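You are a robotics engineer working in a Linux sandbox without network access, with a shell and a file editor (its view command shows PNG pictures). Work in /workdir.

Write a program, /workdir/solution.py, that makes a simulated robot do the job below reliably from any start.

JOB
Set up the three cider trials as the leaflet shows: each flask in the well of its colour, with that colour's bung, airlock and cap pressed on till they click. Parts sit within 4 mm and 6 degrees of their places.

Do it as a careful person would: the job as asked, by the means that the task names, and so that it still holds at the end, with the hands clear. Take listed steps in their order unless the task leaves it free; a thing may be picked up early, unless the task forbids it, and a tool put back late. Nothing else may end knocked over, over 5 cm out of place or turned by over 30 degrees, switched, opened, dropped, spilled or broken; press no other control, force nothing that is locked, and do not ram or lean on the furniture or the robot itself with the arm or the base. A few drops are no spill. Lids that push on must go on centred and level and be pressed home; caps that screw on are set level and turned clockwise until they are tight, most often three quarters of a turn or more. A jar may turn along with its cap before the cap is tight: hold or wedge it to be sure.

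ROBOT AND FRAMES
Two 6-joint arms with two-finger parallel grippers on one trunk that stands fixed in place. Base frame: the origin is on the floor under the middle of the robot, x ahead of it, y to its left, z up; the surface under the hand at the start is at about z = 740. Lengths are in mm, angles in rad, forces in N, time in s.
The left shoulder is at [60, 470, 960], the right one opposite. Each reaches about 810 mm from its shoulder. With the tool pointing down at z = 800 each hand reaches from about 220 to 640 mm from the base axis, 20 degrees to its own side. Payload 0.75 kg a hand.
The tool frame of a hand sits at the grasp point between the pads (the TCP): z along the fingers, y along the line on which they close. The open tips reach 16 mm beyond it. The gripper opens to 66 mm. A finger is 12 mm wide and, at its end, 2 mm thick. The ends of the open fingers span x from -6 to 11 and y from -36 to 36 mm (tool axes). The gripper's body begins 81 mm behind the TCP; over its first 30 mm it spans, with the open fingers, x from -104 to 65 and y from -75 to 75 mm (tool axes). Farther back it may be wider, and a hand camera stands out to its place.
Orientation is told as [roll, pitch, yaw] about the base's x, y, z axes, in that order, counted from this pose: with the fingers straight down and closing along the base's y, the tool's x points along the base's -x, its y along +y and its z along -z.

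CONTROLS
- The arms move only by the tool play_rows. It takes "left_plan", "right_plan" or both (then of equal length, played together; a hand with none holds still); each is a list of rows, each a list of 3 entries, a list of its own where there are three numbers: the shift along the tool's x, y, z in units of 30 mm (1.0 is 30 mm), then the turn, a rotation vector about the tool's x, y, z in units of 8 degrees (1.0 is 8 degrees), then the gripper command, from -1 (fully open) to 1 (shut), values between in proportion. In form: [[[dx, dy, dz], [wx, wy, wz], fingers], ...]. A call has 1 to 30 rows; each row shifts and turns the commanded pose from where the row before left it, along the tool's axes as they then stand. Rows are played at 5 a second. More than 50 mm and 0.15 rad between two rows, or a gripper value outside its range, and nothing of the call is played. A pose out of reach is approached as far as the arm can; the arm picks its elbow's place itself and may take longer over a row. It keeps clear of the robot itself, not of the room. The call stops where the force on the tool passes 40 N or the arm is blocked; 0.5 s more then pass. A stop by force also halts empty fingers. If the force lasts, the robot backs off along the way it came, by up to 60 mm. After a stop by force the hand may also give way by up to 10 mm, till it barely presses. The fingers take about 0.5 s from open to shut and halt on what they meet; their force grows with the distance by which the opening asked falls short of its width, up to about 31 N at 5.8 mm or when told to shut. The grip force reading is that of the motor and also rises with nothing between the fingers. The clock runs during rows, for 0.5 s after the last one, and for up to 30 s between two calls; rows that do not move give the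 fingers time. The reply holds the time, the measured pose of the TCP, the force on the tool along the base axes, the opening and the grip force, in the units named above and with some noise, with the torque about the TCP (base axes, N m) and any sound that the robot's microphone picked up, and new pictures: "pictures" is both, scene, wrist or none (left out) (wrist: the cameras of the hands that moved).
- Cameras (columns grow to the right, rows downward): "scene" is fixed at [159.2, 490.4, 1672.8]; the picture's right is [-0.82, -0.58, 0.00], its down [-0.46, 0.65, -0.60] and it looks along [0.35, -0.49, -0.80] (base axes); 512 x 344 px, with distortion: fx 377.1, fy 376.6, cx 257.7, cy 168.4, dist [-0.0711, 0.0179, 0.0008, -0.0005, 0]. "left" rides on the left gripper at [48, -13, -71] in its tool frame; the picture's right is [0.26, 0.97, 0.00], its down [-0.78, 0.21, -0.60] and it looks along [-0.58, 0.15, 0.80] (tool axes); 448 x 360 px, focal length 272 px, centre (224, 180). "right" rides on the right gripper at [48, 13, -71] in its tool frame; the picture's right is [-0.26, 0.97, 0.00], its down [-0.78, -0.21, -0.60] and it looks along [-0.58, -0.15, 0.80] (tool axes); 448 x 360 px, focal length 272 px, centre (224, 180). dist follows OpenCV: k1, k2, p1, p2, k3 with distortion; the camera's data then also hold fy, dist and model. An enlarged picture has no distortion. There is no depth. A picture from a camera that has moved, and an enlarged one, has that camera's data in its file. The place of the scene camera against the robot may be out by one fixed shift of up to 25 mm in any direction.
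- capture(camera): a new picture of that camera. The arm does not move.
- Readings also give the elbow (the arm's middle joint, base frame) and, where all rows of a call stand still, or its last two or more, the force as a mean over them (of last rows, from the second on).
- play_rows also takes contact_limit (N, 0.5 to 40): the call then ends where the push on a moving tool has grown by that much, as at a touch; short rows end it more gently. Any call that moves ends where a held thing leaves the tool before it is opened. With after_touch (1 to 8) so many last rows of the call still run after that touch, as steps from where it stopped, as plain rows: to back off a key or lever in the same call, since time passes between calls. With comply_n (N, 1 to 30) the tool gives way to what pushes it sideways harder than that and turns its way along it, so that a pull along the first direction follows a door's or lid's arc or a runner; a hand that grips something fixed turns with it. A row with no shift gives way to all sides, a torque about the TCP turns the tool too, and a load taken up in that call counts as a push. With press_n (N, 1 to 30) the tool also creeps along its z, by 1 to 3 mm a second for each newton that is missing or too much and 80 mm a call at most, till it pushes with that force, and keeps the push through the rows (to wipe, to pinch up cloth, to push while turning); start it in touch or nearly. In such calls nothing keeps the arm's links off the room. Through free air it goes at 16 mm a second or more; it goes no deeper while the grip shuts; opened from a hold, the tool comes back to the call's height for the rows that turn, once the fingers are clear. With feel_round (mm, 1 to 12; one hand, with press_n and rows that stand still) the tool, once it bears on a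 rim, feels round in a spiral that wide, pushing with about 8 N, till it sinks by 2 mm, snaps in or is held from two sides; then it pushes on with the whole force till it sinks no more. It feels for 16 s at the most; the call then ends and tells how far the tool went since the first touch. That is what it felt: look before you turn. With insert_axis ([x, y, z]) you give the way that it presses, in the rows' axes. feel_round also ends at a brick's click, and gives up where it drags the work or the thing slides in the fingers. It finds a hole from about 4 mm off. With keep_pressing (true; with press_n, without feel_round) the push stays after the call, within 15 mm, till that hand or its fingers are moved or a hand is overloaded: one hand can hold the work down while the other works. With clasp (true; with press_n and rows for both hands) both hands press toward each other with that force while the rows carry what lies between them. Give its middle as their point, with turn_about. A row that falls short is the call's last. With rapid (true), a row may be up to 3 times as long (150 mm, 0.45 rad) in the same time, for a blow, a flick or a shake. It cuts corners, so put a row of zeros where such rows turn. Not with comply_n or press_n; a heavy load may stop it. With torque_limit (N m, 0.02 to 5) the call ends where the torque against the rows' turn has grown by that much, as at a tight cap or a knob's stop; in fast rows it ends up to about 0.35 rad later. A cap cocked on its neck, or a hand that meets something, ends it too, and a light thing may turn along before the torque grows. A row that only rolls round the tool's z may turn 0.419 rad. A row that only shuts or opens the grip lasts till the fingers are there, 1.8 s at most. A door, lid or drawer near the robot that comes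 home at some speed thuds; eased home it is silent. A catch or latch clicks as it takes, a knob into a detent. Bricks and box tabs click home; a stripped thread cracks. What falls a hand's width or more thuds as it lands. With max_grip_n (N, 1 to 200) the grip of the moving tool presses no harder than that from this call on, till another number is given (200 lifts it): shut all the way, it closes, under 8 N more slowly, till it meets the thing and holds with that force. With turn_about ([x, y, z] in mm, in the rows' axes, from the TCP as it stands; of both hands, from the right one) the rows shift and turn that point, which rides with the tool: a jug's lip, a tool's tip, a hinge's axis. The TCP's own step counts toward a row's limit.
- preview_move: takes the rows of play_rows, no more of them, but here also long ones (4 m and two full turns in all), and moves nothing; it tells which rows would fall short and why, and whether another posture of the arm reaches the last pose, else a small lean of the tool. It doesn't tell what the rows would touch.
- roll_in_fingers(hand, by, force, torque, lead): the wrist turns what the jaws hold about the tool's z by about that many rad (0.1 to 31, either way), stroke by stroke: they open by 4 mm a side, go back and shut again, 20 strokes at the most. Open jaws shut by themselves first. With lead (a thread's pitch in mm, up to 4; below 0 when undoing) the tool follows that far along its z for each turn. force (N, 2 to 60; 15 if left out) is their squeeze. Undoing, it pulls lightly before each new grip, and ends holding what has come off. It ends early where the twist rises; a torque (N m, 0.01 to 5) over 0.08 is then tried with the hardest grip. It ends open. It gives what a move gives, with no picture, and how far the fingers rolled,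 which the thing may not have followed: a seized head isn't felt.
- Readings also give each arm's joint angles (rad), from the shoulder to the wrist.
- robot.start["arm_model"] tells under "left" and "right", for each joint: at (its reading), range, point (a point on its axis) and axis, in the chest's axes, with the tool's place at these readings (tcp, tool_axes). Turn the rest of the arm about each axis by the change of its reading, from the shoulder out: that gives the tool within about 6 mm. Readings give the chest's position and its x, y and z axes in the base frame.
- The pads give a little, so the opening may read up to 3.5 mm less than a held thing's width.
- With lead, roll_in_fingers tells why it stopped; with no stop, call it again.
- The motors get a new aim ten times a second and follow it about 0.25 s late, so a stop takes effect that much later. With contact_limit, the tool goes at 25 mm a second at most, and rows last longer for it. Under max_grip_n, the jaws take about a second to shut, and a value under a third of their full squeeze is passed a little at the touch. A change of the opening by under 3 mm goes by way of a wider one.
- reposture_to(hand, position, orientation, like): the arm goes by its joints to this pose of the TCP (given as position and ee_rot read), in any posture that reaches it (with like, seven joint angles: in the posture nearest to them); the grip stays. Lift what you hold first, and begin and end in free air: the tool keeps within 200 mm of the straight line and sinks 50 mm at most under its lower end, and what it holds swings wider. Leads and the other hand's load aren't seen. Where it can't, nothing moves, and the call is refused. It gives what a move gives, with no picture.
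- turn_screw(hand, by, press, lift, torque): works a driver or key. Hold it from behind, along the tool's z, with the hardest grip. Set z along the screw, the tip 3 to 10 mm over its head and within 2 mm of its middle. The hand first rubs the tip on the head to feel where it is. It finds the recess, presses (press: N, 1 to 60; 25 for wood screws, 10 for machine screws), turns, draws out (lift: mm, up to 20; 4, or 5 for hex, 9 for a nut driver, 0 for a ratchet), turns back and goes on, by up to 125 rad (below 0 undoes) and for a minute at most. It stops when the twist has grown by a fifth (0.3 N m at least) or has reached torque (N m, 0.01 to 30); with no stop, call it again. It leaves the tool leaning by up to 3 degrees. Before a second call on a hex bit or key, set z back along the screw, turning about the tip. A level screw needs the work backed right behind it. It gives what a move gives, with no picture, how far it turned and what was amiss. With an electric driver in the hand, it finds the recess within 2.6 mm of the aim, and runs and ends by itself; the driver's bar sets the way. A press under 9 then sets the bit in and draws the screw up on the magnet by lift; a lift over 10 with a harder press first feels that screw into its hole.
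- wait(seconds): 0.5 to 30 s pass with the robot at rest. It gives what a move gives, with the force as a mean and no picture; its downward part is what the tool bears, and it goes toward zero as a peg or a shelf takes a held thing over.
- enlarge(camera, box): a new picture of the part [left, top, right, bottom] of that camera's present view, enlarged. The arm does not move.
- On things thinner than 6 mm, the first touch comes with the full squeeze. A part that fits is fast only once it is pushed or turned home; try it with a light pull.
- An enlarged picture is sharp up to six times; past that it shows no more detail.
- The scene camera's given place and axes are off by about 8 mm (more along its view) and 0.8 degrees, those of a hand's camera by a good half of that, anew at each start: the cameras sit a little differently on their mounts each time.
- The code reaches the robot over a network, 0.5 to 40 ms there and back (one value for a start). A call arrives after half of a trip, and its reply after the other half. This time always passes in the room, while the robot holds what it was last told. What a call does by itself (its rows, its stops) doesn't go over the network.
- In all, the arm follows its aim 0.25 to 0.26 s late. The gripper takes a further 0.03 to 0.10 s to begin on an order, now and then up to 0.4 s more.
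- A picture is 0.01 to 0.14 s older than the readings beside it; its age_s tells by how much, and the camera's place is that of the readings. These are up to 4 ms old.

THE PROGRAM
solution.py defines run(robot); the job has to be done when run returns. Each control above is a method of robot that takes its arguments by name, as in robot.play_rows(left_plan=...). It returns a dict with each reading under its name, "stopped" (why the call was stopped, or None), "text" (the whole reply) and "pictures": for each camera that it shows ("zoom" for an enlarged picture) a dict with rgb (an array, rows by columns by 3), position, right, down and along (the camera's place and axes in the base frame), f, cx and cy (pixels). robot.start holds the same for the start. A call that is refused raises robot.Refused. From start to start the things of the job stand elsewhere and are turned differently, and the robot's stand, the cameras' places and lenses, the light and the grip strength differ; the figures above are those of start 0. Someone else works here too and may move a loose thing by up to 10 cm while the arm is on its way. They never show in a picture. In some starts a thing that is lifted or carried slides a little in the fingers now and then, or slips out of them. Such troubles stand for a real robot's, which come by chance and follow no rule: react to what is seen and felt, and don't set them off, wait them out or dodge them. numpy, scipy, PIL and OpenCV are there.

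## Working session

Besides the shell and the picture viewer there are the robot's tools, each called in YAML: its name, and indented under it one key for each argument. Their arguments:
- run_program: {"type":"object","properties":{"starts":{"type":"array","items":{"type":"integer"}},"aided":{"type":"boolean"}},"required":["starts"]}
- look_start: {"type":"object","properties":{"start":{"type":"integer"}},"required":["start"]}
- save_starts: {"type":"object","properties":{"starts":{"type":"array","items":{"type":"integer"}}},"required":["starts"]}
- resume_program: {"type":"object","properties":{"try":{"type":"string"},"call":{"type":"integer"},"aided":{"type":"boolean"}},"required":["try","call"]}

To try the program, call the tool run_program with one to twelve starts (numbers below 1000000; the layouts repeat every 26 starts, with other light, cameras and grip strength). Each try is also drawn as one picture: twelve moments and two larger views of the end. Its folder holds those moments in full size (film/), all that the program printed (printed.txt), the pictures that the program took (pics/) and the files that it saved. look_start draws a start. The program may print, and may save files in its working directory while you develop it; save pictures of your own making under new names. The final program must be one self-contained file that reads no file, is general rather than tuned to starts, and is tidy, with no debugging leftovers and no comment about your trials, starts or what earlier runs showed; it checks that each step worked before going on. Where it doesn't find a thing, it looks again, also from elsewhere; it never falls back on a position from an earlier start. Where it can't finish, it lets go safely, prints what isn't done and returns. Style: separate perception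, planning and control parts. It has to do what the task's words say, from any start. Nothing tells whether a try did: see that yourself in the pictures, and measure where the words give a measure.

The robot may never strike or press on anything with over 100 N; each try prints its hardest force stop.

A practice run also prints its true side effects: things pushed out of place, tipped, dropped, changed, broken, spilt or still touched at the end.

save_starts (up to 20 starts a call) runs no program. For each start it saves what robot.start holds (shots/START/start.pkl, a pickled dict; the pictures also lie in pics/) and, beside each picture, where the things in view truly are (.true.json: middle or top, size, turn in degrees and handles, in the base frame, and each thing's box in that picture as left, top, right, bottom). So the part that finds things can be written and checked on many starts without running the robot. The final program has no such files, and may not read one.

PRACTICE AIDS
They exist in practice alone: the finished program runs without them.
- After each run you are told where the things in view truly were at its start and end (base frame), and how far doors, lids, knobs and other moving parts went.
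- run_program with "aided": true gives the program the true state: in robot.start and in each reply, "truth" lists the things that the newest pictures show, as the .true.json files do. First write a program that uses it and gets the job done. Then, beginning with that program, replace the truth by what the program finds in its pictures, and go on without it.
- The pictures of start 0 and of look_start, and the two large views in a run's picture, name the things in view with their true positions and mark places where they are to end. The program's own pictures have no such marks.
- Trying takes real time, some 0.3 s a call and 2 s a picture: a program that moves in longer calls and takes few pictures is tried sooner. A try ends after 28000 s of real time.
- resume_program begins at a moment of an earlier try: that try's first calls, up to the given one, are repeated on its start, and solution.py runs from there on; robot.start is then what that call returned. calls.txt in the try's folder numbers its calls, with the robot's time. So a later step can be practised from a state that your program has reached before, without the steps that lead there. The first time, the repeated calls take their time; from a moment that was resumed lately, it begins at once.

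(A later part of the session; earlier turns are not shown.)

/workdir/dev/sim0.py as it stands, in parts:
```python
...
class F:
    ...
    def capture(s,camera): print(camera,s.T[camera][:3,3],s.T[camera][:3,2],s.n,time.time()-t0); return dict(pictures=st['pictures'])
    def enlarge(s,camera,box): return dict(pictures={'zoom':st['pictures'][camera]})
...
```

```bash
cd /workdir && cmp solution.py dev/final_039.py && echo same; ls runs | tail -8; sed -n 330,660p src/d_planning.py
```

```text
same
039_start325
039_start326
040_start324
041_start324
042_start324
043_start324
044_start324
045_start324


class Planner:
    """Decides, from the world model alone, how things are taken, where they go and how to look."""

    DETOUR_COST, DEAD_END = 3.0, 10.0
    ROLLING_MARGIN = 5.0
    CLEAR_OF_EDGE = 400.0
    BESIDE_RACK = 430.0  # The table surely reaches this far to either side of the rack's middle.

    def __init__(self, world):
        self.world, self.random = world, np.random.default_rng(0)

    def room(self, without=(), arm=None):
        """The furniture, the things that no hand holds, and an arm if one is named. Airlocks roll off at a touch."""
        solids = ROBOT_BODY + self.world.furniture() + (self.world.arm_solids(arm) if arm else [])
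        for thing in self.world.known():
            if thing not in without and (thing.place not in HANDS or thing.place == arm):
                rolls = thing.kind == "airlock" and thing.place == "table"
                solids += [solid.grown(self.ROLLING_MARGIN * rolls) for solid in self.world.solids_of(thing)]
        for thing in self.world.things.values():
            if thing.kind == "flask" and not thing.place and thing.may_have_tumbled:
                solids.append(STRAY_FLASK.at(make_pose(thing.last_seen)))
            elif self.world.may_be_in_seat(thing):
                solids += [solid.grown(5) for solid in self.world.solids_of(thing, self.world.seat(thing))]
        return Room(solids)

    def later_room(self, thing):
        """The room as it may be when the thing's turn has come, with the stacks built that high."""
        solids = ROBOT_BODY + self.world.furniture()
        for neighbour in self.world.known("stand", *STACK):
            if neighbour is not thing:
                level = STACK.index(neighbour.kind) if neighbour.kind in STACK else np.inf
                if level <= STACK.index(thing.kind):
                    solids += self.world.solids_of(neighbour, self.world.seat(neighbour))
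                if level >= STACK.index(thing.kind) and neighbour.place == "table":
                    solids += self.world.solids_of(neighbour)
        return Room(solids)

    # ---- taking things to their places

    def site_of(self, thing, room, **options):
        return Site(self.world, thing.kind, self.world.pose(thing), room, **options)

    def seat_site(self, thing, room):
        return Site(self.world, thing.kind, self.world.seat(thing), room, pressing=True)

    def direct_transfer(self, thing, room):
        """The best way straight to the seat, and whether it is so good that none by the table can be better."""
        seat = self.seat_site(thing, room)
        direct, ideal = best_transfer(self.site_of(thing, room), seat), best_transfer(seat)
        return direct, not ideal or bool(direct) and direct.cost < ideal.cost + self.DETOUR_COST

    def pick_up(self, thing):
        """The easiest way to take a thing, whatever the grip; or None."""
        room = self.room(without=[thing])
        plain = best_transfer(self.site_of(thing, room, grips=[
            grip for grip in GRIPS[thing.kind] if thing.kind != "airlock" or abs(grip.pose[2, 2]) < 0.7]))
        if plain and plain.cost < 1.5:
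            return plain
        site = self.site_of(thing, room, grips=makeshift_grips(thing.kind), least_clearance=-7.0, floor=0.0)
        return best_transfer(site, limit=plain.cost if plain else np.inf) or plain

    def next_transfer(self, thing):
        """The thing's way to its seat, or the first part of a better one by a spot on the table."""
        direct, good = self.direct_transfer(thing, self.room(without=[thing]))
        if good:
            return direct
        first = self.pick_up(thing)
        if first and direct:
            limit = direct.cost - first.cost - 2
            return first if self.best_spot(thing, first.take.hand, first.take.grip, limit) else direct
        return first

    def next_to_move(self, parts):
        """The easiest to take of those parts that would be awkward later, and of those that crowd them."""
        parts = [part for part in parts if part.place == "table" and self.world.things["well", part.colour].place]

        @functools.cache
        def cost(part):
            transfer = self.pick_up(part)
            return transfer.cost if transfer else np.inf

        awkward = [part for part in parts if not self.direct_transfer(part, self.later_room(part))[1]]
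        cramped = [transform(self.world.pose(part), part.shape.skin) for part in awkward if cost(part) > 3]
        crowding = [part for part in parts if any(Room(self.world.solids_of(part)).gap(skin) < 25 for skin in cramped)]
        return min(awkward + crowding, key=cost, default=None)

    def free_spots(self, thing, grip, room):
        """Resting poses that suit a grip, in front of the rack and beside it, and how awkward each one is:
        crowded, or so near the table's edge that a part which slipped on its way could roll off."""
        middle, tilts = self.world.rack_middle(), RESTING_TILTS[thing.kind]
        lean = angle_between(grip.pose[:3, 2], -UP) / DEG
        tilt = next((tilt for tilt in tilts if abs(lean - tilt) < 61), tilts[0])
        azimuths = azimuths_for(tilt, 12)
        step = 50 if len(azimuths) > 1 else 30
        ys = np.arange(max(middle[1] - self.BESIDE_RACK, -480), min(middle[1] + self.BESIDE_RACK, 480), step)
        for x, y in itertools.product(np.arange(270, middle[0] + 100, step), ys):
            for azimuth in azimuths:
                pose = resting_pose(thing.kind, (x, y), azimuth, tilt=tilt)
                gap = room.gap(transform(pose, thing.shape.skin))
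                if gap > 14:
                    yield pose, max(45 - gap, 0) / 20 + max(self.CLEAR_OF_EDGE - x, 0) / 80 * (thing.kind in PARTS)

    def best_spot(self, thing, hand, grip, limit=np.inf):
        """The stance in which to leave a thing on the table for the best way on to its seat; or None."""
        now, later = self.room(without=[thing]), self.later_room(thing)
        seat, options, best = self.seat_site(thing, later), [], None
        for pose, penalty in self.free_spots(thing, grip, Room(now.solids + later.solids)):
            spot = Site(self.world, thing.kind, pose, now, [grip], spins=range(0, 360, 10), floor=-5.0)
            if np.isfinite(spot.bounds(hand)[0]):
                again = Site(self.world, thing.kind, pose, later, spins=[-90] if is_lying(pose) else range(0, 360, 15))
                onward = min(transfer_bounds(again, seat)[0][0], self.DEAD_END)
                options.append((penalty + spot.bounds(hand)[0] + onward, penalty, spot, again))
        for bound, penalty, spot, again in sorted(options, key=lambda option: option[0])[:80]:
            if bound < limit - (0.3 if best else 0) and (stance := spot.stance(hand, 0)):
                onward = best_transfer(again, seat, limit=self.DEAD_END)
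                cost = penalty + stance.cost + (onward.cost if onward else self.DEAD_END)
                if cost < limit:
                    best, limit = stance, cost
        return best

    def put_away(self, thing):
        """The best stance in which to leave a held thing on the table, as it lies in the fingers; or None."""
        width = self.world.arms[thing.place].state.opening + 2
        grip = Grip(inverse(self.world.local_pose(thing)), (width, width), min(width + 2 * FINGER_GAP, FULL_OPENING))
        return self.best_spot(thing, thing.place, grip)

    # ---- paths

    def drawn_in(self, flask):
        """Where a hand must first slide a flask that stands too far out for the shoulder to lift it; or None."""
        arm, room = self.world.arms[flask.place], self.room()
        tool, skin = shifted(arm.tool(), 3 * UP), self.world.carried_skin(flask.place)
        inward = azimuth_of(arm.kinematics.shoulder - tool[:3, 3])
        for length, turn in itertools.product(range(0, 161, 10), np.array([0, 25, -25, 50, -50]) * DEG):
            way = shifted(tool, np.outer(np.linspace(0.3, 1, 4) * length, turn_z(inward + turn)[:, 0]))
            if arm.kinematics.gravity(arm.kinematics.solve(way[-1]), flask.shape.mass)[1] < MOST_TORQUE - 0.1:
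                if length == 0 or all(room.gap(transform(pose, skin)) > 5 for pose in way):
                    return way[-1] if length else None
        return None

    def route(self, hand, goal):
        """The legs of a free path to the goal, or None."""
        room = self.room(arm=other(hand))
        return Roadmap(self.world, hand, room, goal, 0).path() or Roadmap(self.world, hand, room, goal, 70).path()

    def parking(self, hand):
        tool = make_pose([330, 500 * SIDE[hand], 1060], leaning(0, 0))
        return self.world.arms[hand].kinematics.solve(tool)

    def is_clear(self, hand):
        arm = self.world.arms[hand]
        q = arm.kinematics.solve(arm.tool())
        return self.room().clearance(arm.kinematics, q, arm.state.opening, self.world.carried_skin(hand)) > 16

    def in_the_way(self, hand, q, other_arm=None):
        """Whether the other arm is close to this posture of the hand."""
        other_arm = other_arm or Room(self.world.arm_solids(other(hand)))
        elbow, wrist, _, tool = self.world.arms[hand].kinematics.links(q)
        return min(other_arm.gap(transform(tool, OPEN_HAND_SKIN)),
                   other_arm.gap(np.linspace(elbow, wrist, 8), 100) - FOREARM_RADIUS) < 50

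    # ---- looking

    def views_of(self, hand, centre, distance):
        """Poses of the tool with the centre in the camera's view, and the lines of sight."""
        azimuth, tilt, flip, aim, length = (values.ravel() for values in np.meshgrid(
            np.arange(0, 360, 15) * DEG, np.arange(-30, 61, 15) * DEG, (0, np.pi),
            np.array([18, 33, 46]) * DEG, distance * np.array([0.85, 1, 1.3, 1.7, 2.2])))
        axes = turn_z(azimuth) @ turn_y(-tilt) @ FINGERS_DOWN @ turn_z(flip)
        eye = self.world.arms[hand].mount()[:3, 3]
        local = np.column_stack([-np.sin(aim), np.full(len(aim), -eye[1] / 110), np.cos(aim)])
        sight_lines = np.einsum("nij,nj->ni", axes, local) * length[:, None]
        tools = make_pose(centre - sight_lines - axes @ eye, axes)
        reached = np.isfinite(self.world.arms[hand].posture(tools)[:, 0])
        return tools[reached], sight_lines[reached]

    def leaflet_views(self):
        """High postures over the rack's near side, from which each hand sees what stands behind it from two sides."""
        rack = self.world.rack_middle()
        for hand, slant in itertools.product(HANDS, (25 * DEG, 3 * DEG)):
            arm = self.world.arms[hand]
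            tools, sight_lines = self.views_of(hand, rack + [270, 0, 70], 330)
            postures = arm.posture(tools)
            cost = arm.kinematics.strain(postures, False) + np.linalg.norm(sight_lines, axis=1) / 200
            cost += 6 * np.abs(np.arctan2(sight_lines[:, 1], sight_lines[:, 0]) + SIDE[hand] * slant)
            cost += 100 * ((tools[:, 2, 3] < 990) | (np.abs(rack[0] - 45 - tools[:, 0, 3]) > 85))
            if cost.min(initial=100) < 100:
                yield hand, postures[cost.argmin()]

    def rough_shares(self, thing, scene, eyes):
        """About how much of a thing the scene lets one see from each eye."""
        marks = np.vstack(thing.shape.marks)
        probes = transform(self.world.pose(thing), marks[np.linspace(0, len(marks) - 1, 9).astype(int)])
        return 1 - np.mean([np.any([solid.hides(probe, eyes, 0) for solid in scene.solids], axis=0)
                            for probe in probes], axis=0)

    def path_to_view(self, hand, things, near=None, across=None, elevations=(15, 75), distance=150):
        """A path to a posture from which the hand's camera sees the things, or None: close to the posture
        near, from about the given distance, and if it can, square to the level direction across."""
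        world, arm = self.world, self.world.arms[hand]
        centre = np.mean([world.mark_centre(thing) for thing in things], axis=0)
        tools, sight_lines = self.views_of(hand, centre, distance)
        postures, lengths = arm.posture(tools), np.linalg.norm(sight_lines, axis=1)
        elevation = np.arcsin(-sight_lines[:, 2] / lengths) / DEG
        cost = 0.3 * np.abs(postures - (arm.state.q if near is None else near)) @ [2, 2, 2, 1, 1, 0.7]
        cost += 0.3 * arm.kinematics.strain(postures, False) + 0.7 * lengths / distance
        cost += np.maximum(elevations[0] - elevation, elevation - elevations[1]).clip(0) / 8
        # Someone may have moved a loose flask since it was seen, so the hand had better stay above those nearby.
        cost += 1.2 * np.any([STRAY_FLASK.at(world.pose(flask)).distance(tools[:, :3, 3]) < 30
                              for flask in world.loose_flasks()], axis=0)
        if across is not None:
            cost += 5 * (sight_lines @ across / lengths) ** 2

        def with_shares(cost, shares):
            return cost + 5 * np.sum(np.maximum(0.9 - np.array(shares), 0), axis=0)

        scenes = [world.scene_for(thing, hand) for thing in things]
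        hopes = with_shares(cost, [self.rough_shares(*pair, centre - sight_lines) for pair in zip(things, scenes)])
        room, other_arm = self.room(), Room(world.arm_solids(other(hand)))
        free = (i for i in np.argsort(hopes) if not self.in_the_way(hand, postures[i], other_arm)
                and room.clearance(arm.kinematics, postures[i], arm.state.opening) > 18)
        views = []
        for i in itertools.islice(free, 120):
            shares = [world.share_in_sight(thing, hand, tools[i], scene=scene) for thing, scene in zip(things, scenes)]
            if min(shares) > 0.35:
                views.append((with_shares(cost[i], shares), i))
            if len(views) > 20:
                break
        paths = (self.route(hand, postures[i]) for _, i in sorted(views)[:8])
        return next(filter(None, paths), None)

    def window(self, hand, points):
        """The part of the camera's view to enlarge for these points, or None if that gains little."""
        arm = self.world.arms[hand]
        pixels = arm.lens.project(arm.camera(), points).clip(0, arm.lens.size)
        half = max((np.ptp(pixels, axis=0) / arm.lens.size).max(), 1 / 6) * arm.lens.size / 2
        if half[0] > 0.35 * arm.lens.size[0]:
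            return None
        middle = ((pixels.min(axis=0) + pixels.max(axis=0)) / 2).clip(half, arm.lens.size - half)
        return [int(round(value)) for value in (*(middle - half), *(middle + half))]


@dataclass(eq=False)
class View:
    """A posture from which to look at the table, and how well it shows each cell of that."""
    hand: str
    q: np.ndarray
    quality: np.ndarray


class Search:
    """Chooses views of the table by the chance that they show the things that are missing."""

    CELLS = box(np.arange(215, 800, 25), np.arange(-675, 676, 25), (TABLE + 10,))
    LEAST_PROMISE = 0.0012

    def __init__(self, planner, things):
        self.planner, self.world = planner, planner.world
        self.cells, self.chances = self.CELLS.copy(), {}
        for ledge in self.world.ledges():
            self.cells[ledge.distance(self.CELLS - 5 * UP) < 0, 2] = ledge.top + 10
        for thing in things:
            chance = np.ones(len(self.cells))
            if thing.may_have_tumbled:
                chance += 100 * np.exp(-0.5 * (np.linalg.norm(self.cells - thing.last_seen, axis=1) / 90) ** 2)
            self.chances[thing] = np.outer((0, 1) if thing.kind == "flask" else (1, 0.2), chance / chance.sum())
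        self.views = [view for hand in HANDS for view in self.scattered_views(hand)]

    def scattered_views(self, hand):
        """Easy postures high over the hand's side of the table; other ones for each search."""
        arm = self.world.arms[hand]
        x, y, z, turn, tilt = self.planner.random.uniform((230, -30, 1000, -90, -15), (570, 630, 1060, 90, 28),
                                                          (1500, 5)).T
        positions = np.column_stack([x, y * SIDE[hand], z])
        outward = positions - arm.kinematics.shoulder
        tools = make_pose(positions, leaning(np.arctan2(outward[:, 1], outward[:, 0]) + turn * DEG, tilt * DEG))
        postures = arm.posture(tools)
        easy = arm.kinematics.strain(postures, False) < 1.2
        return [View(hand, q, self.quality(hand, tool, [])) for q, tool in zip(postures[easy], tools[easy])]

    def quality(self, hand, tool, solids):
        """How well a small part in each cell would be seen from above, and a flask's label from the side."""
        arm = self.world.arms[hand]
        camera, solids = tool @ arm.mount(), finger_solids(tool, FULL_OPENING) + solids
        eye = camera[:3, 3]

        def sight(points, margin):
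            seen = arm.lens.contains(arm.lens.project(camera, points), 15 + 2.5 * margin)
            for solid in solids:
                seen[seen] = ~solid.hides(eye, points[seen], margin)
            distance = np.linalg.norm(points - eye, axis=1)
            return seen, distance, (eye[2] - points[:, 2]) / distance

        seen, distance, steepness = sight(self.cells, 4)
        for_parts = seen * np.clip((620 - distance) / 200, 0, 1) * (steepness > 0.55)
        seen, distance, steepness = sight(self.cells + 45 * UP, 9)
        for_flasks = seen * np.clip((750 - distance) / 250, 0, 1) * np.clip((0.82 - steepness) / 0.1, 0, 1)
        return np.array([for_parts, for_flasks])

    def next_view(self, hands):
        """The hand and the posture that promise most, or None when little is left to see."""
        missing = [chance for thing, chance in self.chances.items() if not thing.place]
        chance, room, best = np.mean(missing, axis=0), self.planner.room(), None
        opaque = self.world.furniture() + [solid for t in self.world.known() for solid in self.world.solids_of(t)]

        def promise(view):
            travel = np.abs(view.q - self.world.arms[view.hand].state.q).sum()
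            return (chance * view.quality).sum() / (1 + 0.12 * travel)

        # A view can only get worse by what stands in the room, so only the most hopeful need a closer check.
        for view in sorted((view for view in self.views if view.hand in hands), key=promise, reverse=True):
            if promise(view) <= (promise(best) if best else self.LEAST_PROMISE):
                break
            kinematics = self.world.arms[view.hand].kinematics
            free = room.clearance(kinematics, view.q, FULL_OPENING) > 25
            view.quality = free * self.quality(view.hand, kinematics.forward(view.q), opaque)
            if promise(view) > (promise(best) if best else self.LEAST_PROMISE):
                best = view
        if best is None:
            return None
        self.views.remove(best)
        for chance in self.chances.values():
            chance *= 1 - 0.75 * best.quality
        return best.hand, best.q
```

View /workdir/runs/045_start324/film.png

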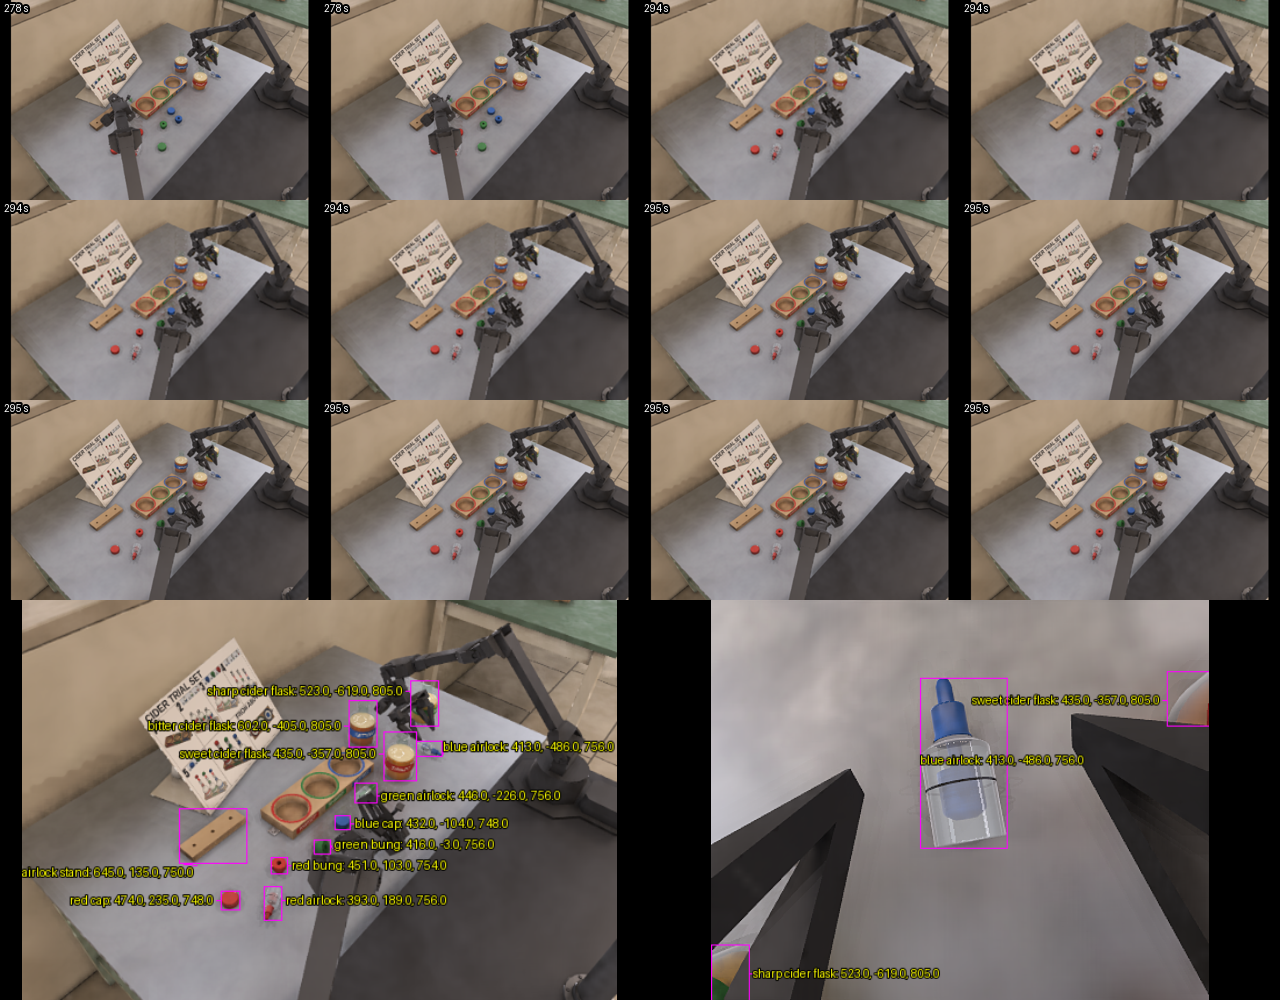

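```bash
cd /workdir && cat > solution.py <<'E'
def run(robot):
    s=robot.start
    print({k:s[k] for k in ('left_position','left_ee_rot','left_opening','left_force','left_joint angles','left_elbow','heard','stopped') if k in s})
    r=robot.enlarge(camera='scene',box=[190,130,370,250])
    import cv2; cv2.imwrite('z.png',r['pictures']['zoom']['rgb'][...,::-1])
    r=robot.capture(camera='scene')
    print([(t['name'],t['centre'],t['tilt']) for t in r.get('truth') or [] if 'green' in t['name'] or 'blue bung' in t['name']])
E
```

```text
(no output)
```

resume_program:
  try: "039_start324"
  call: 114
  aided: true

```text
start 324: the program ran to its end; ended at 288 s after 2 calls; force stops 0; side effects: tf airlock green is still touched; picture: runs/046_start324/film.png
truly, at the start (base frame, mm): sweet cider flask middle [435.0, -357.0, 805.0], turned -139.0 degrees; sharp cider flask middle [523.0, -619.0, 805.0], turned 50.0 degrees; bitter cider flask middle [602.0, -405.0, 805.0], turned -6.0 degrees; red bung middle [451.0, 103.0, 754.0], turned -44.0 degrees; red airlock middle [743.0, 238.0, 756.0], turned 156.0 degrees; red cap middle [474.0, 235.0, 748.0], turned -96.0 degrees; green bung middle [546.0, 186.0, 754.0], turned 116.0 degrees; green airlock middle [626.0, 10.0, 756.0], turned -137.0 degrees; green cap middle [328.0, 89.0, 748.0], turned -178.0 degrees; blue bung middle [365.0, -78.0, 754.0], turned -56.0 degrees; blue airlock middle [544.0, 24.0, 784.0], turned 173.0 degrees; blue cap middle [432.0, -104.0, 748.0], turned -27.0 degrees
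truly, at the end (base frame, mm): sweet cider flask middle [435.0, -357.0, 805.0], turned -139.0 degrees; sharp cider flask middle [523.0, -619.0, 805.0], turned 50.0 degrees; bitter cider flask middle [602.0, -405.0, 805.0], turned -6.0 degrees; red bung middle [451.0, 103.0, 754.0], turned -44.0 degrees; red airlock middle [393.0, 189.0, 756.0], turned 30.0 degrees; red cap middle [474.0, 235.0, 748.0], turned -96.0 degrees; green bung middle [415.0, -3.0, 756.0], turned 103.0 degrees; green airlock middle [355.0, -214.0, 782.0], turned 180.0 degrees; blue airlock middle [413.0, -486.0, 756.0], turned 89.0 degrees; blue cap middle [432.0, -104.0, 748.0], turned -27.0 degrees; airlock stand middle [645.0, 135.0, 750.0], turned -90.0 degrees
{'left_position': [365.9, -161.5, 777.5], 'left_ee_rot': [-0.937, 0.733, 0.773], 'left_opening': 31.1, 'left_force': [-7.0, 5.2, 18.7], 'left_joint angles': [1.073, 1.063, 0.0, 1.187, 2.489, 0.272, -0.176], 'left_elbow': [196.8, 214.9, 1056.2], 'stopped': None}
[('green bung', [415.0, -3.0, 756.0], 64), ('green airlock', [355.0, -214.0, 782.0], 113)]
```

resume_program:
  try: "039_start324"
  call: 115
  aided: true

```text
start 324: the program ran to its end; ended at 290 s after 2 calls; force stops 0; side effects: tf airlock green is still touched; tf bung green is still touched; picture: runs/047_start324/film.png
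truly, at the start (base frame, mm): sweet cider flask middle [435.0, -357.0, 805.0], turned -139.0 degrees; sharp cider flask middle [523.0, -619.0, 805.0], turned 50.0 degrees; bitter cider flask middle [602.0, -405.0, 805.0], turned -6.0 degrees; red bung middle [451.0, 103.0, 754.0], turned -44.0 degrees; red airlock middle [743.0, 238.0, 756.0], turned 156.0 degrees; red cap middle [474.0, 235.0, 748.0], turned -96.0 degrees; green bung middle [546.0, 186.0, 754.0], turned 116.0 degrees; green airlock middle [626.0, 10.0, 756.0], turned -137.0 degrees; green cap middle [328.0, 89.0, 748.0], turned -178.0 degrees; blue bung middle [365.0, -78.0, 754.0], turned -56.0 degrees; blue airlock middle [544.0, 24.0, 784.0], turned 173.0 degrees; blue cap middle [432.0, -104.0, 748.0], turned -27.0 degrees
truly, at the end (base frame, mm): sweet cider flask middle [435.0, -357.0, 805.0], turned -139.0 degrees; sharp cider flask middle [523.0, -619.0, 805.0], turned 50.0 degrees; bitter cider flask middle [602.0, -405.0, 805.0], turned -6.0 degrees; red bung middle [451.0, 103.0, 754.0], turned -44.0 degrees; red airlock middle [393.0, 189.0, 756.0], turned 30.0 degrees; red cap middle [474.0, 235.0, 748.0], turned -96.0 degrees; green bung middle [416.0, -3.0, 756.0], turned 105.0 degrees; green airlock middle [356.0, -217.0, 783.0], turned 180.0 degrees; blue airlock middle [413.0, -486.0, 756.0], turned 89.0 degrees; blue cap middle [432.0, -104.0, 748.0], turned -27.0 degrees; airlock stand middle [645.0, 135.0, 750.0], turned -90.0 degrees
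{'left_position': [367.6, -164.4, 778.6], 'left_ee_rot': [-0.97, 0.724, 0.749], 'left_opening': 31.1, 'left_force': [-11.2, 12.2, 28.1], 'left_joint angles': [1.075, 1.073, 0.0, 1.173, 2.541, 0.281, -0.244], 'left_elbow': [196.8, 213.9, 1053.2], 'stopped': None}
[('green bung', [416.0, -3.0, 756.0], 64), ('green airlock', [356.0, -217.0, 783.0], 114)]
```

resume_program:
  try: "039_start324"
  call: 117
  aided: true

```text
start 324: the program ran to its end; ended at 292 s after 2 calls; force stops 0; side effects: tf bung green is still touched; picture: runs/048_start324/film.png
truly, at the start (base frame, mm): sweet cider flask middle [435.0, -357.0, 805.0], turned -139.0 degrees; sharp cider flask middle [523.0, -619.0, 805.0], turned 50.0 degrees; bitter cider flask middle [602.0, -405.0, 805.0], turned -6.0 degrees; red bung middle [451.0, 103.0, 754.0], turned -44.0 degrees; red airlock middle [743.0, 238.0, 756.0], turned 156.0 degrees; red cap middle [474.0, 235.0, 748.0], turned -96.0 degrees; green bung middle [546.0, 186.0, 754.0], turned 116.0 degrees; green airlock middle [626.0, 10.0, 756.0], turned -137.0 degrees; green cap middle [328.0, 89.0, 748.0], turned -178.0 degrees; blue bung middle [365.0, -78.0, 754.0], turned -56.0 degrees; blue airlock middle [544.0, 24.0, 784.0], turned 173.0 degrees; blue cap middle [432.0, -104.0, 748.0], turned -27.0 degrees
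truly, at the end (base frame, mm): sweet cider flask middle [435.0, -357.0, 805.0], turned -139.0 degrees; sharp cider flask middle [523.0, -619.0, 805.0], turned 50.0 degrees; bitter cider flask middle [602.0, -405.0, 805.0], turned -6.0 degrees; red bung middle [451.0, 103.0, 754.0], turned -44.0 degrees; red airlock middle [393.0, 189.0, 756.0], turned 30.0 degrees; red cap middle [474.0, 235.0, 748.0], turned -96.0 degrees; green bung middle [416.0, -3.0, 756.0], turned 106.0 degrees; green airlock middle [412.0, -226.0, 756.0], turned 0.0 degrees; blue airlock middle [413.0, -486.0, 756.0], turned 89.0 degrees; blue cap middle [432.0, -104.0, 748.0], turned -27.0 degrees; airlock stand middle [645.0, 135.0, 750.0], turned -90.0 degrees
{'left_position': [368.5, -165.1, 780.6], 'left_ee_rot': [-0.975, 0.734, 0.75], 'left_opening': 47.2, 'left_force': [1.3, -2.4, -0.6], 'left_joint angles': [1.075, 1.073, 0.0, 1.171, 2.555, 0.286, -0.248], 'left_elbow': [196.0, 216.0, 1052.4], 'stopped': None}
[('green bung', [416.0, -3.0, 756.0], 64), ('green airlock', [412.0, -226.0, 756.0], 90)]
```

```bash
cd /workdir && cp solution.py dev/probe.txt; cp dev/final_039.py solution.py && sed -n 90,376p src/a_geometry.py
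```

```text
def blend(start, end, share):
    turn = rotation(share * rotation_vector(end @ inverse(start)))
    return make_pose(start[:3, 3] + share * (end[:3, 3] - start[:3, 3]), turn @ start[:3, :3])


def angle_between(a, b):
    return float(np.arctan2(norm(np.cross(a, b)), a @ b))


def shortest_turn(a, b):
    """The rotation that takes direction a to direction b."""
    axis = np.cross(a, b)
    return rotation(axis / max(norm(axis), 1e-9) * angle_between(a, b))


def leaning(azimuth, tilt):
    """Tool axes with the fingers leaning from straight down towards the azimuth."""
    return turn_z(azimuth) @ turn_y(-tilt) @ FINGERS_DOWN


def tipped(azimuth, tilt):
    """Axes of a thing whose z is tipped from the vertical towards the azimuth; on its side, its y is up."""
    return turn_z(azimuth + np.pi / 2) @ turn_x(tilt)


def is_lying(pose):
    return abs(pose[2, 2]) < 0.7


def azimuth_of(vector):
    return float(np.arctan2(vector[1], vector[0]))


def circle(radius, z, count):
    angles = np.linspace(0, 2 * np.pi, count, endpoint=False)
    return np.stack([radius * np.cos(angles), radius * np.sin(angles), np.full(count, z)], axis=1)


def revolved(profile, count=16):
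    return np.vstack([circle(radius, z, count) for radius, z in profile])


def box(xs, ys, zs):
    return np.array(list(itertools.product(xs, ys, zs)), float)


class Solid:
    """A convex body, given by its corners."""

    def __init__(self, corners, planes=None):
        if planes is None:
            planes = np.unique(ConvexHull(corners).equations.round(5), axis=0)
        self.corners, self.planes = corners, planes
        self.centre = corners.mean(axis=0)
        self.radius = np.linalg.norm(corners - self.centre, axis=1).max()
        self.top = corners[:, 2].max()

    def at(self, pose):
        normals = self.planes[:, :3] @ pose[:3, :3].T
        offsets = self.planes[:, 3] - normals @ pose[:3, 3]
        return Solid(transform(pose, self.corners), np.column_stack([normals, offsets]))

    def grown(self, margin):
        return Solid(self.corners, self.planes - [0, 0, 0, margin])

    def distance(self, points):
        return (points @ self.planes[:, :3].T + self.planes[:, 3]).max(axis=1)

    def hides(self, eye, points, margin):
        """Which lines of sight pass through the body grown by the margin."""
        start = self.planes[:, :3] @ eye + self.planes[:, 3] - margin
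        slope = (points - eye) @ self.planes[:, :3].T
        crossing = -start / np.where(np.abs(slope) < 1e-9, 1e-9, slope)
        enter = np.where(slope < 0, crossing, 0).max(axis=1)
        leave = np.where(slope >= 0, crossing, 1).min(axis=1)
        return np.maximum(enter, 0) < np.minimum(leave, 1)

    def surface(self, spacing):
        """Points spread over the faces, about the given distance apart."""
        points = [self.corners]
        for a, b, c in self.corners[ConvexHull(self.corners).simplices]:
            steps = int(np.ceil(max(norm(a - b), norm(b - c), norm(c - a)) / spacing * 2))
            points += [[a + (b - a) * i / steps + (c - a) * j / steps]
                       for i in range(steps + 1) for j in range(steps + 1 - i)]
        points = np.vstack(points)
        _, first = np.unique(np.round(points / spacing), axis=0, return_index=True)
        return points[np.union1d(first, np.arange(len(self.corners)))]


class Shape:
    """A kind of thing, with z along its axis from its foot: its body and its coloured parts."""

    def __init__(self, body, marks=(), height=0.0, width=0.0, mass=0.0):
        self.body = [Solid(corners) for corners in body]
        self.marks = list(marks)
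        self.height, self.width, self.mass = height, width, mass
        self.skin = np.vstack([solid.surface(12) for solid in self.body] or [np.zeros((1, 3))])


PLUG, HEAD = [(10.5, 0), (12.4, 6), (12.4, 15)], [(17, 15), (17, 28), (16, 29)]
STEM, COLLAR = [(3, 0), (3.8, 4), (3.8, 14)], [(7.8, 14), (7.8, 30)]
CUP, BELL = [(8, 30), (16, 34.5), (16, 76)], [(10.5, 44), (10.5, 61), (8.5, 64)]
LID = [(19.5, 0), (19.5, 14.5), (18.5, 16)]
BELLY, NECK = [(40, 0), (40, 80), (18, 98)], [(18, 98), (18, 130)]
BAND_RADIUS, BAND_HEIGHTS, FOAM_HEIGHT = 40.2, (35.0, 60.0), 73.0
RING_RADII = (44.3, 50.4)
BLOCK = box((-26, 26), (-10, 10), (-85, 85))
LEAFLET_WIDTH, LEAFLET_HEIGHT, LEAFLET_DEPTH, LEAFLET_LEAN = 420.0, 265.0, 193.0, 27 * DEG
RACK_HEIGHT, RACK_REACH, WELL_DEPTH = 32.5, 58.0, 22.5

SHAPES = {
    "flask": Shape([revolved(BELLY), revolved(NECK)],
                   [revolved([(BAND_RADIUS, z) for z in BAND_HEIGHTS], 36)], 130, 36, 0.5),
    "bung": Shape([revolved(PLUG), revolved(HEAD)],
                  [revolved(PLUG, 36), revolved(HEAD, 36)], 29, 34, 0.02),
    "airlock": Shape([revolved(STEM), revolved(COLLAR), revolved(CUP)],
                     [revolved(STEM, 24), revolved(COLLAR, 24)], 76, 32, 0.02),
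    "cap": Shape([revolved(LID)], [revolved(LID, 36)], 16, 39, 0.01),
    "well": Shape([], [circle(RING_RADII[1], 0, 36)]),
    "stand": Shape([BLOCK], [BLOCK]),
}
PARTS = ("bung", "airlock", "cap")
STACK = ("flask",) + PARTS
# The tilts (degrees) in which each kind of thing comes to rest on a level floor; the usual one is first.
RESTING_TILTS = {"flask": (0,), "bung": (0, 68, 90, 180), "airlock": (90, 180), "cap": (0, 90, 180),
                 "well": (0,), "stand": (90,)}
SEAT_HEIGHT = {"flask": -WELL_DEPTH, "bung": 116.5, "airlock": 14.5, "cap": 66.0}
SEAT_DEPTH = {"flask": WELL_DEPTH, "bung": 13.5, "airlock": 14.5, "cap": 10.0}


def rest_height(kind, pose):
    """How high over its floor the origin of a thing lies that is turned like the pose."""
    return RACK_HEIGHT if kind == "well" else -(SHAPES[kind].skin @ pose[2, :3]).min()


def resting_pose(kind, position, azimuth=0.0, floor=TABLE, tilt=None):
    axes = tipped(azimuth, (RESTING_TILTS[kind][0] if tilt is None else tilt) * DEG)
    return make_pose([position[0], position[1], floor + rest_height(kind, axes)], axes)


def come_to_rest(kind, pose, floor=TABLE):
    """The resting pose that is most like the given one."""
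    tilt = min(RESTING_TILTS[kind], key=lambda tilt: abs(tilt * DEG - angle_between(pose[:3, 2], UP)))
    return resting_pose(kind, pose[:3, 3], azimuth_of(pose[:3, 2]), floor, tilt)


def azimuths_for(tilt, count):
    """The directions that are worth trying for a round thing with that tilt."""
    return np.arange(count if 0 < tilt < 180 else 1) * 2 * np.pi / count


# The hand in its tool frame. A finger is given from its pad outwards, along +y.
TIP_Z, TIP_X = 14.7, (-0.3, 9.1)
FINGER_END = np.array([(x, y, TIP_Z) for x in TIP_X for y in (-0.35, 2.6)]
                      + [(-12.6, 2.6, -24), (20.5, 2.6, -24), (-12.6, 17.3, -24), (17.5, 17.3, -24)])
FINGER_ROOT = np.vstack([FINGER_END[4:], box((-29, 31), (3, 28), (-50, -58)),
                         box((-24, 24), (3, 26), (-80,))])
FINGER = [Solid(FINGER_END), Solid(FINGER_ROOT)]
HAND_BODY = [Solid(corners) for corners in (
    box((-25, 25), (-75, 75), (-102, -80)),
    box((-28, 28), (-26, 26), (-225, -102)),
    np.vstack([box((-104, -70), (-25, 25), (-135, -104)), box((-60, -25), (-25, 25), (-146, -120))]),
    np.vstack([box((44, 68), (-27, 27), (-82,)), box((56,), (-27, 27), (-94, -70)),
               box((25,), (-10, 10), (-98, -88))]))]
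FINGER_SKIN = np.vstack([FINGER[0].surface(6), FINGER[1].surface(14)])
BODY_SKIN = np.vstack([solid.surface(16) for solid in HAND_BODY])
FOREARM_RADIUS = 38.0


def finger_frames(opening):
    """The frames of the two fingers in the tool frame; the second one is mirrored."""
    return [make_pose([0, side * opening / 2, 0], np.diag([1.0, side, 1.0])) for side in (1, -1)]


def finger_solids(tool, opening):
    return [solid.at(tool @ frame) for frame in finger_frames(opening) for solid in FINGER]


def finger_skin(opening):
    skin = FINGER_SKIN + [0, opening / 2, 0]
    return np.vstack([skin, skin * [1, -1, 1]])


def backed_out(tool, distance):
    """The tool raised along its pads, so that open fingers slide past what lies between them."""
    way = UP - tool[..., 2, 1:2] * tool[..., :3, 1]
    return shifted(tool, distance * way / (np.linalg.norm(way, axis=-1, keepdims=True) + 1e-9))


OPEN_HAND_SKIN = np.vstack([finger_skin(FULL_OPENING), BODY_SKIN])


class Kinematics:
    """One arm. Joints: waist, shoulder, elbow, forearm roll, wrist pitch, wrist roll."""

    TOOL_AXES = np.array([[0.0, 0, 1], [0, 1, 0], [-1, 0, 0]])
    JOINTS = [0, 1, 3, 4, 5, 6]
    END_MARGINS = np.array([0.1, 0.02, 0.1, 0.1, 0.1, 0.1])
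    LEAST_WRIST_BEND = 0.22
    LEAST_ELBOW_BEND = 0.26
    MOST_FOREARM_ROLL = 2.0

    def __init__(self, model, chest):
        points = np.array(model["point"]) + chest
        self.shoulder = points[1]
        upper_arm = points[3] - points[1]
        self.upper, self.fore = norm(upper_arm), norm(points[5] - points[3])
        self.hand = norm(np.array(model["tcp"]) + chest - points[5])
        mirror = np.sign(model["axis"][0][2])
        self.signs = np.array([mirror, 1, 1, mirror, 1, mirror])
        waist, shoulder = self.from_reading(model["at"])[:2]
        self.crank = np.arctan2(upper_arm @ turn_z(waist)[:, 0], upper_arm[2]) - shoulder
        ranges = np.sort(np.array(model["range"])[self.JOINTS] * self.signs[:, None], axis=1)
        self.low, self.high = ranges[:, 0] + self.END_MARGINS, ranges[:, 1] - self.END_MARGINS
        self.low[2], self.low[4] = self.crank + self.LEAST_ELBOW_BEND, self.LEAST_WRIST_BEND
        self.low[3], self.high[3] = -self.MOST_FOREARM_ROLL, self.MOST_FOREARM_ROLL

    def from_reading(self, angles):
        return np.array(angles)[self.JOINTS] * self.signs

    def links(self, q):
        """The elbow, the wrist, the forearm's axes and the tool's pose."""
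        waist = turn_z(q[..., 0])
        elbow = self.shoulder + (waist @ turn_y(q[..., 1] + self.crank))[..., 2] * self.upper
        forearm = waist @ turn_y(q[..., 1] + q[..., 2] - np.pi / 2)
        wrist = elbow + forearm[..., 0] * self.fore
        axes = forearm @ turn_x(q[..., 3]) @ turn_y(q[..., 4]) @ turn_x(q[..., 5]) @ self.TOOL_AXES
        return elbow, wrist, forearm, make_pose(wrist + axes[..., 2] * self.hand, axes)

    def forward(self, q):
        return self.links(q)[3]

    def solve(self, tools):
        """Joint angles with the elbow up and the wrist bent down; NaN where a pose is too far."""
        to_wrist = tools[..., :3, 3] - tools[..., :3, 2] * self.hand - self.shoulder
        span = np.linalg.norm(to_wrist, axis=-1)
        span = np.where((span > 100) & (span < self.upper + self.fore), span, np.nan)
        bend = np.arccos((span ** 2 - self.upper ** 2 - self.fore ** 2) / (2 * self.upper * self.fore))
        lift = np.arctan2(self.fore * np.sin(bend), self.upper + self.fore * np.cos(bend))
        waist, elbow = np.arctan2(to_wrist[..., 1], to_wrist[..., 0]), bend + self.crank
        shoulder = np.arccos(to_wrist[..., 2] / span) - lift - self.crank
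        forearm = turn_z(waist) @ turn_y(shoulder + elbow - np.pi / 2)
        m = np.swapaxes(forearm, -1, -2) @ tools[..., :3, :3] @ self.TOOL_AXES.T
        return np.stack([waist, shoulder, elbow, np.arctan2(m[..., 1, 0], -m[..., 2, 0]),
                         np.arccos(np.clip(m[..., 0, 0], -1, 1)), np.arctan2(m[..., 0, 1], m[..., 0, 2])], axis=-1)

    def allows(self, q, slack=0.0):
        """Whether postures keep clear of the joints' ends and of singularities."""
        return np.all((q >= self.low - slack) & (q <= self.high + slack), axis=-1)

    def strain(self, q, pressing):
        """How ill postures suit fine work: stretched, near a singularity, or soft in the forearm's roll."""
        stretched = np.maximum(0.6 - (q[..., 2] - self.crank), 0) / 0.34
        straight_wrist = np.maximum(0.5 - q[..., 4], 0) / 0.28
        sway = np.abs(np.sin(q[..., 3]) * np.sin(q[..., 4]))
        return (0.6 * stretched ** 2 + 0.6 * straight_wrist ** 2 + (4 if pressing else 0.5) * sway
                + 0.2 * q[..., 3] ** 2 + 0.05 * q[..., 5] ** 2)

    def efforts(self, postures, lever=200):
        """How far the hand moves from each posture to the next; a turn counts as at the end of the lever."""
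        tools = self.forward(postures)
        cosines = ((tools[1:, ..., :3, :3] * tools[:-1, ..., :3, :3]).sum(axis=(-1, -2)) - 1) / 2
        shifts = np.linalg.norm(np.diff(tools[..., :3, 3], axis=0), axis=-1)
        return np.maximum(shifts, lever * np.arccos(cosines.clip(-1, 1)))

    def effort(self, a, b):
        return self.efforts(np.linspace(a, b, 4)).sum(axis=0)

    def gravity(self, q, load):
        """Rough torques (N m) of the arm's weight and of a load (kg) about the joints."""
        elbow, wrist, forearm, tool = self.links(q)
        masses = [(0.8, (self.shoulder + elbow) / 2), (0.7, (elbow + wrist) / 2),
                  (0.8, tool[..., :3, 3] - 120 * tool[..., :3, 2]), (load, tool[..., :3, 3])]
        joints = [(forearm[..., 1], self.shoulder, 0), (forearm[..., 1], elbow, 1),
                  (forearm[..., 0], wrist, 2), ((forearm @ turn_x(q[..., 3]))[..., 1], wrist, 2)]
        torques = np.zeros(q.shape)
        for j, (axis, pivot, first) in enumerate(joints, start=1):
            lever = sum(mass * (centre - pivot) for mass, centre in masses[first:])
            torques[..., j] = GRAVITY / 1000 * (lever[..., 0] * axis[..., 1] - lever[..., 1] * axis[..., 0])
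        return torques

    def forearm_solid(self, q):
        elbow, _, forearm, _ = self.links(q)
        sides = (-FOREARM_RADIUS, FOREARM_RADIUS)
        return Solid(transform(make_pose(elbow, forearm), box((-40, self.fore), sides, sides)))
```

```bash
cd /workdir && ls -d runs/0{29,30,31,34}_* | wc -l; ls runs/034_start243 | head -50; cat dev/base.py; echo; echo ---; cat dev/cv1.py | head -70; cat runs/039_start324/pics/266_zoom.json
```

```text
48
calls.txt
cp_103_fw_blue_cap.pkl
cp_116_fw_blue_cap.pkl
cp_129_fw_blue_cap.pkl
cp_142_fw_blue_cap.pkl
cp_155_fw_blue_cap.pkl
cp_168_fw_blue_airlock.pkl
cp_193_green_flask.pkl
cp_232_red_flask.pkl
cp_292_blue_flask.pkl
cp_329_green_bung.pkl
cp_366_red_bung.pkl
cp_399_blue_bung.pkl
cp_39_fw_green_airlock.pkl
cp_438_green_airlock.pkl
cp_470_red_airlock.pkl
cp_501_blue_airlock.pkl
cp_533_green_cap.pkl
cp_571_red_cap.pkl
cp_607_blue_cap.pkl
cp_609_blue_cap.pkl
cp_60_fw_red_airlock.pkl
cp_611_blue_cap.pkl
cp_613_blue_cap.pkl
cp_615_blue_cap.pkl
cp_617_blue_cap.pkl
cp_619_blue_cap.pkl
cp_621_blue_cap.pkl
cp_623_blue_cap.pkl
cp_625_blue_cap.pkl
cp_627_blue_cap.pkl
cp_629_blue_cap.pkl
cp_631_blue_cap.pkl
cp_77_fw_blue_cap.pkl
cp_90_fw_blue_cap.pkl
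cp_survey.pkl
film
film.png
log.pkl
notes.txt
pics
printed.txt
solution.py
import numpy as np, pickle, cv2
from scipy.spatial.transform import Rotation as Rot
R0=np.diag([-1.,1,-1])
SH={'left':np.array([60,470,960.]),'right':np.array([60,-470,960.])}
def rot_of(e): return Rot.from_euler('xyz',e).as_matrix()@R0
def eul_of(R): return Rot.from_matrix(R@R0).as_euler('xyz')
def lean(az,tilt,roll=0.):
    "tool leaning towards azimuth az by tilt (deg), rolled about its z"
    return Rot.from_euler('z',az,degrees=True).as_matrix()@Rot.from_euler('y',-tilt,degrees=True).as_matrix()@R0@Rot.from_euler('z',roll,degrees=True).as_matrix()
def azim(h,p): d=np.array(p)-SH[h]; return np.degrees(np.arctan2(d[1],d[0]))
class Bot:
    def __init__(s,robot):
        s.r=robot; s.last=dict(robot.start); s.grip={'left':-1.,'right':-1.}; s.log=[('start',{},robot.start)]
    def call(s,name,**k):
        r=getattr(s.r,name)(**k); s.last.update(r); s.log.append((name,k,r)); return r
    def pose(s,h): return np.array(s.last[h+'_position']),rot_of(s.last[h+'_ee_rot'])
    def rows(s,h,p,R,step=30.,ang=0.12,extra=0):
        p0,Ra=s.pose(h); w=Rot.from_matrix(Ra.T@R).as_rotvec(); d=np.array(p)-p0
        n=int(max(1,np.ceil(np.linalg.norm(d)/step),np.ceil(np.linalg.norm(w)/ang)))
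        out=[]
        for i in range(n):
            Ri=Ra@Rot.from_rotvec(w*i/n).as_matrix()
            out.append([(Ri.T@d/n/30).tolist(),(w/n/np.radians(8)).tolist(),s.grip[h]])
        return out+[[[0,0,0],[0,0,0],s.grip[h]]]*extra
    def move(s,h,p,R,pictures='none',step=30.,extra=0,**k):
        rows=s.rows(h,p,R,step,extra=extra)
        while rows:
            r=s.call('play_rows',**{h+'_plan':rows[:30]},pictures=pictures if len(rows)<=30 else 'none',**k); rows=rows[30:]
            if r['stopped']: break
        p1,R1=s.pose(h)
        print(len(s.log)-1,h,'goal',np.round(p,1),'err',np.round(p1-p,1),np.round(np.degrees(Rot.from_matrix(R1@R.T).as_rotvec()),1),'F',r.get(h+'_force'),r['stopped'] or '')
        return r
    def fingers(s,h,g,**k):
        s.grip[h]=g
        r=s.call('play_rows',**{h+'_plan':[[[0,0,0],[0,0,0],g]]},**{'pictures':'none',**k})
        print(len(s.log)-1,h,'fingers',g,r[h+'_opening'],r[h+'_gripper_force'],r['stopped'] or ''); return r
    def save(s): pickle.dump(s.log,open('log.pkl','wb'))
def truth(r): return {t['name']:t for t in r.get('truth',[])}
CAMP={'left':np.array([48,-13,-71.]),'right':np.array([48,13,-71.])}
CAMA={'left':np.array([-0.58,0.15,0.80]),'right':np.array([-0.58,-0.15,0.80])}
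def proj(pic,P):
    d=np.asarray(P,float)-pic['position']; z=d@pic['along']
    return np.stack([pic['cx']+pic['f']*(d@pic['right'])/z,pic['cy']+pic['f']*(d@pic['down'])/z],-1)
def zoom_at(b,cam,pic,P,half):
    u,v=proj(pic,P); H,W=pic['rgb'].shape[:2]
    box=[int(max(0,u-half)),int(max(0,v-half*.8)),int(min(W,u+half)),int(min(H,v+half*.8))]
    return b.call('enlarge',camera=cam,box=box)

---
__name__='x'
exec(open('/workdir/dev/cv0.py').read())
def middle(P,kind): return transform(P,UP*SHAPES[kind].height/2)
def reach(p): return min(np.hypot(p[0]-60,p[1]-s) for s in (470,-470))
def make(count,seed):
    rng=np.random.default_rng(seed); pool=[]; R=[]
    for n in LAY:
        rack=np.mean([LAY[n]['things']['well',c][:3,3] for c in COLOURS],axis=0)
        for k,P in LAY[n]['things'].items():
            if k[0] in PARTS: pool.append(middle(P,k[0])[:2]-rack[:2]); R.append(reach(middle(P,k[0])))
    print('reach',np.sort(R)[-12:]); out=[]
    while len(out)<count:
        n=rng.choice(sorted(LAY)); job=world_of(n); w=job.world; t=w.things[rng.choice(PARTS),rng.choice(COLOURS)]
        xy=w.rack_middle()[:2]+pool[rng.integers(len(pool))]+rng.normal(0,25,2)
        if reach(xy)>max(R)+5 or xy[0]<225: continue
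        P=resting_pose(t.kind,(0,0),rng.uniform(0,7)); t.base=shifted(P,[*(xy-middle(P,t.kind)[:2]),0]); g=gap_of(job,t)
        if g<-1:
            if g<-15 or rng.random()<0.4: continue
            base=t.base
            for _ in range(25):
                opts=[]
                for d in circle(1.5,0,8): t.base=shifted(base,d); opts.append((gap_of(job,t),d))
                g,d=max(opts,key=lambda o:o[0]); base=t.base=shifted(base,d)
                if g>-1.5: break
            if g<-1.5: continue
        if (reach(xy)>600 or g<12): out.append((n,(t.kind,t.colour),t.base,g))
        make.all+=1
    return out
make.all=0
if sys.argv[1]=='make':
    out=make(400,0); print(make.all); pickle.dump(out,open('/workdir/dev/cases.pkl','wb'))
else:
    cases=pickle.load(open('/workdir/dev/cases.pkl','rb')); res={}
    ids=range(int(sys.argv[2]),len(cases),2) if sys.argv[2].isdigit() else eval(sys.argv[2])
    for i in ids:
        n,k,P,g=cases[i]; job=world_of(n); w=job.world; t=w.things[k]; t.base=P; t0=time.time()
        for o in w.known(*PARTS):
            if o is not t and job.planner.room(without=[x for x in w.known() if x is not o]).gap(transform(P,t.shape.skin))<25:
                r=job.planner.pick_up(o)
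                if r and r.cost<3: o.place=None
        tr=job.planner.pick_up(t); res[i]=(tr.cost,clear_of(job,t,tr.take)) if tr else None
        if not tr or res[i][1]<0: print(i,n,t,middle(P,t.kind)[:2].round(),f'reach {reach(middle(P,t.kind)):.0f} az {azimuth_of(P[:3,2])/DEG:.0f} gap {g:.0f}',np.round(res[i],1) if tr else 'NONE',f'{time.time()-t0:.0f}s',flush=True)
    pickle.dump(res,open(f'/workdir/dev/cvres_{sys.argv[1]}_{sys.argv[2][:1]}.pkl','wb'))
{"position": [360.1, -52.5, 881.6], "right": [-0.714, 0.6998, -0.0226], "down": [0.5405, 0.5714, 0.6175], "along": [0.4451, 0.4287, -0.7862], "f": 688.7, "cx": 198.6, "cy": 278.9, "age_s": 0.021}
```

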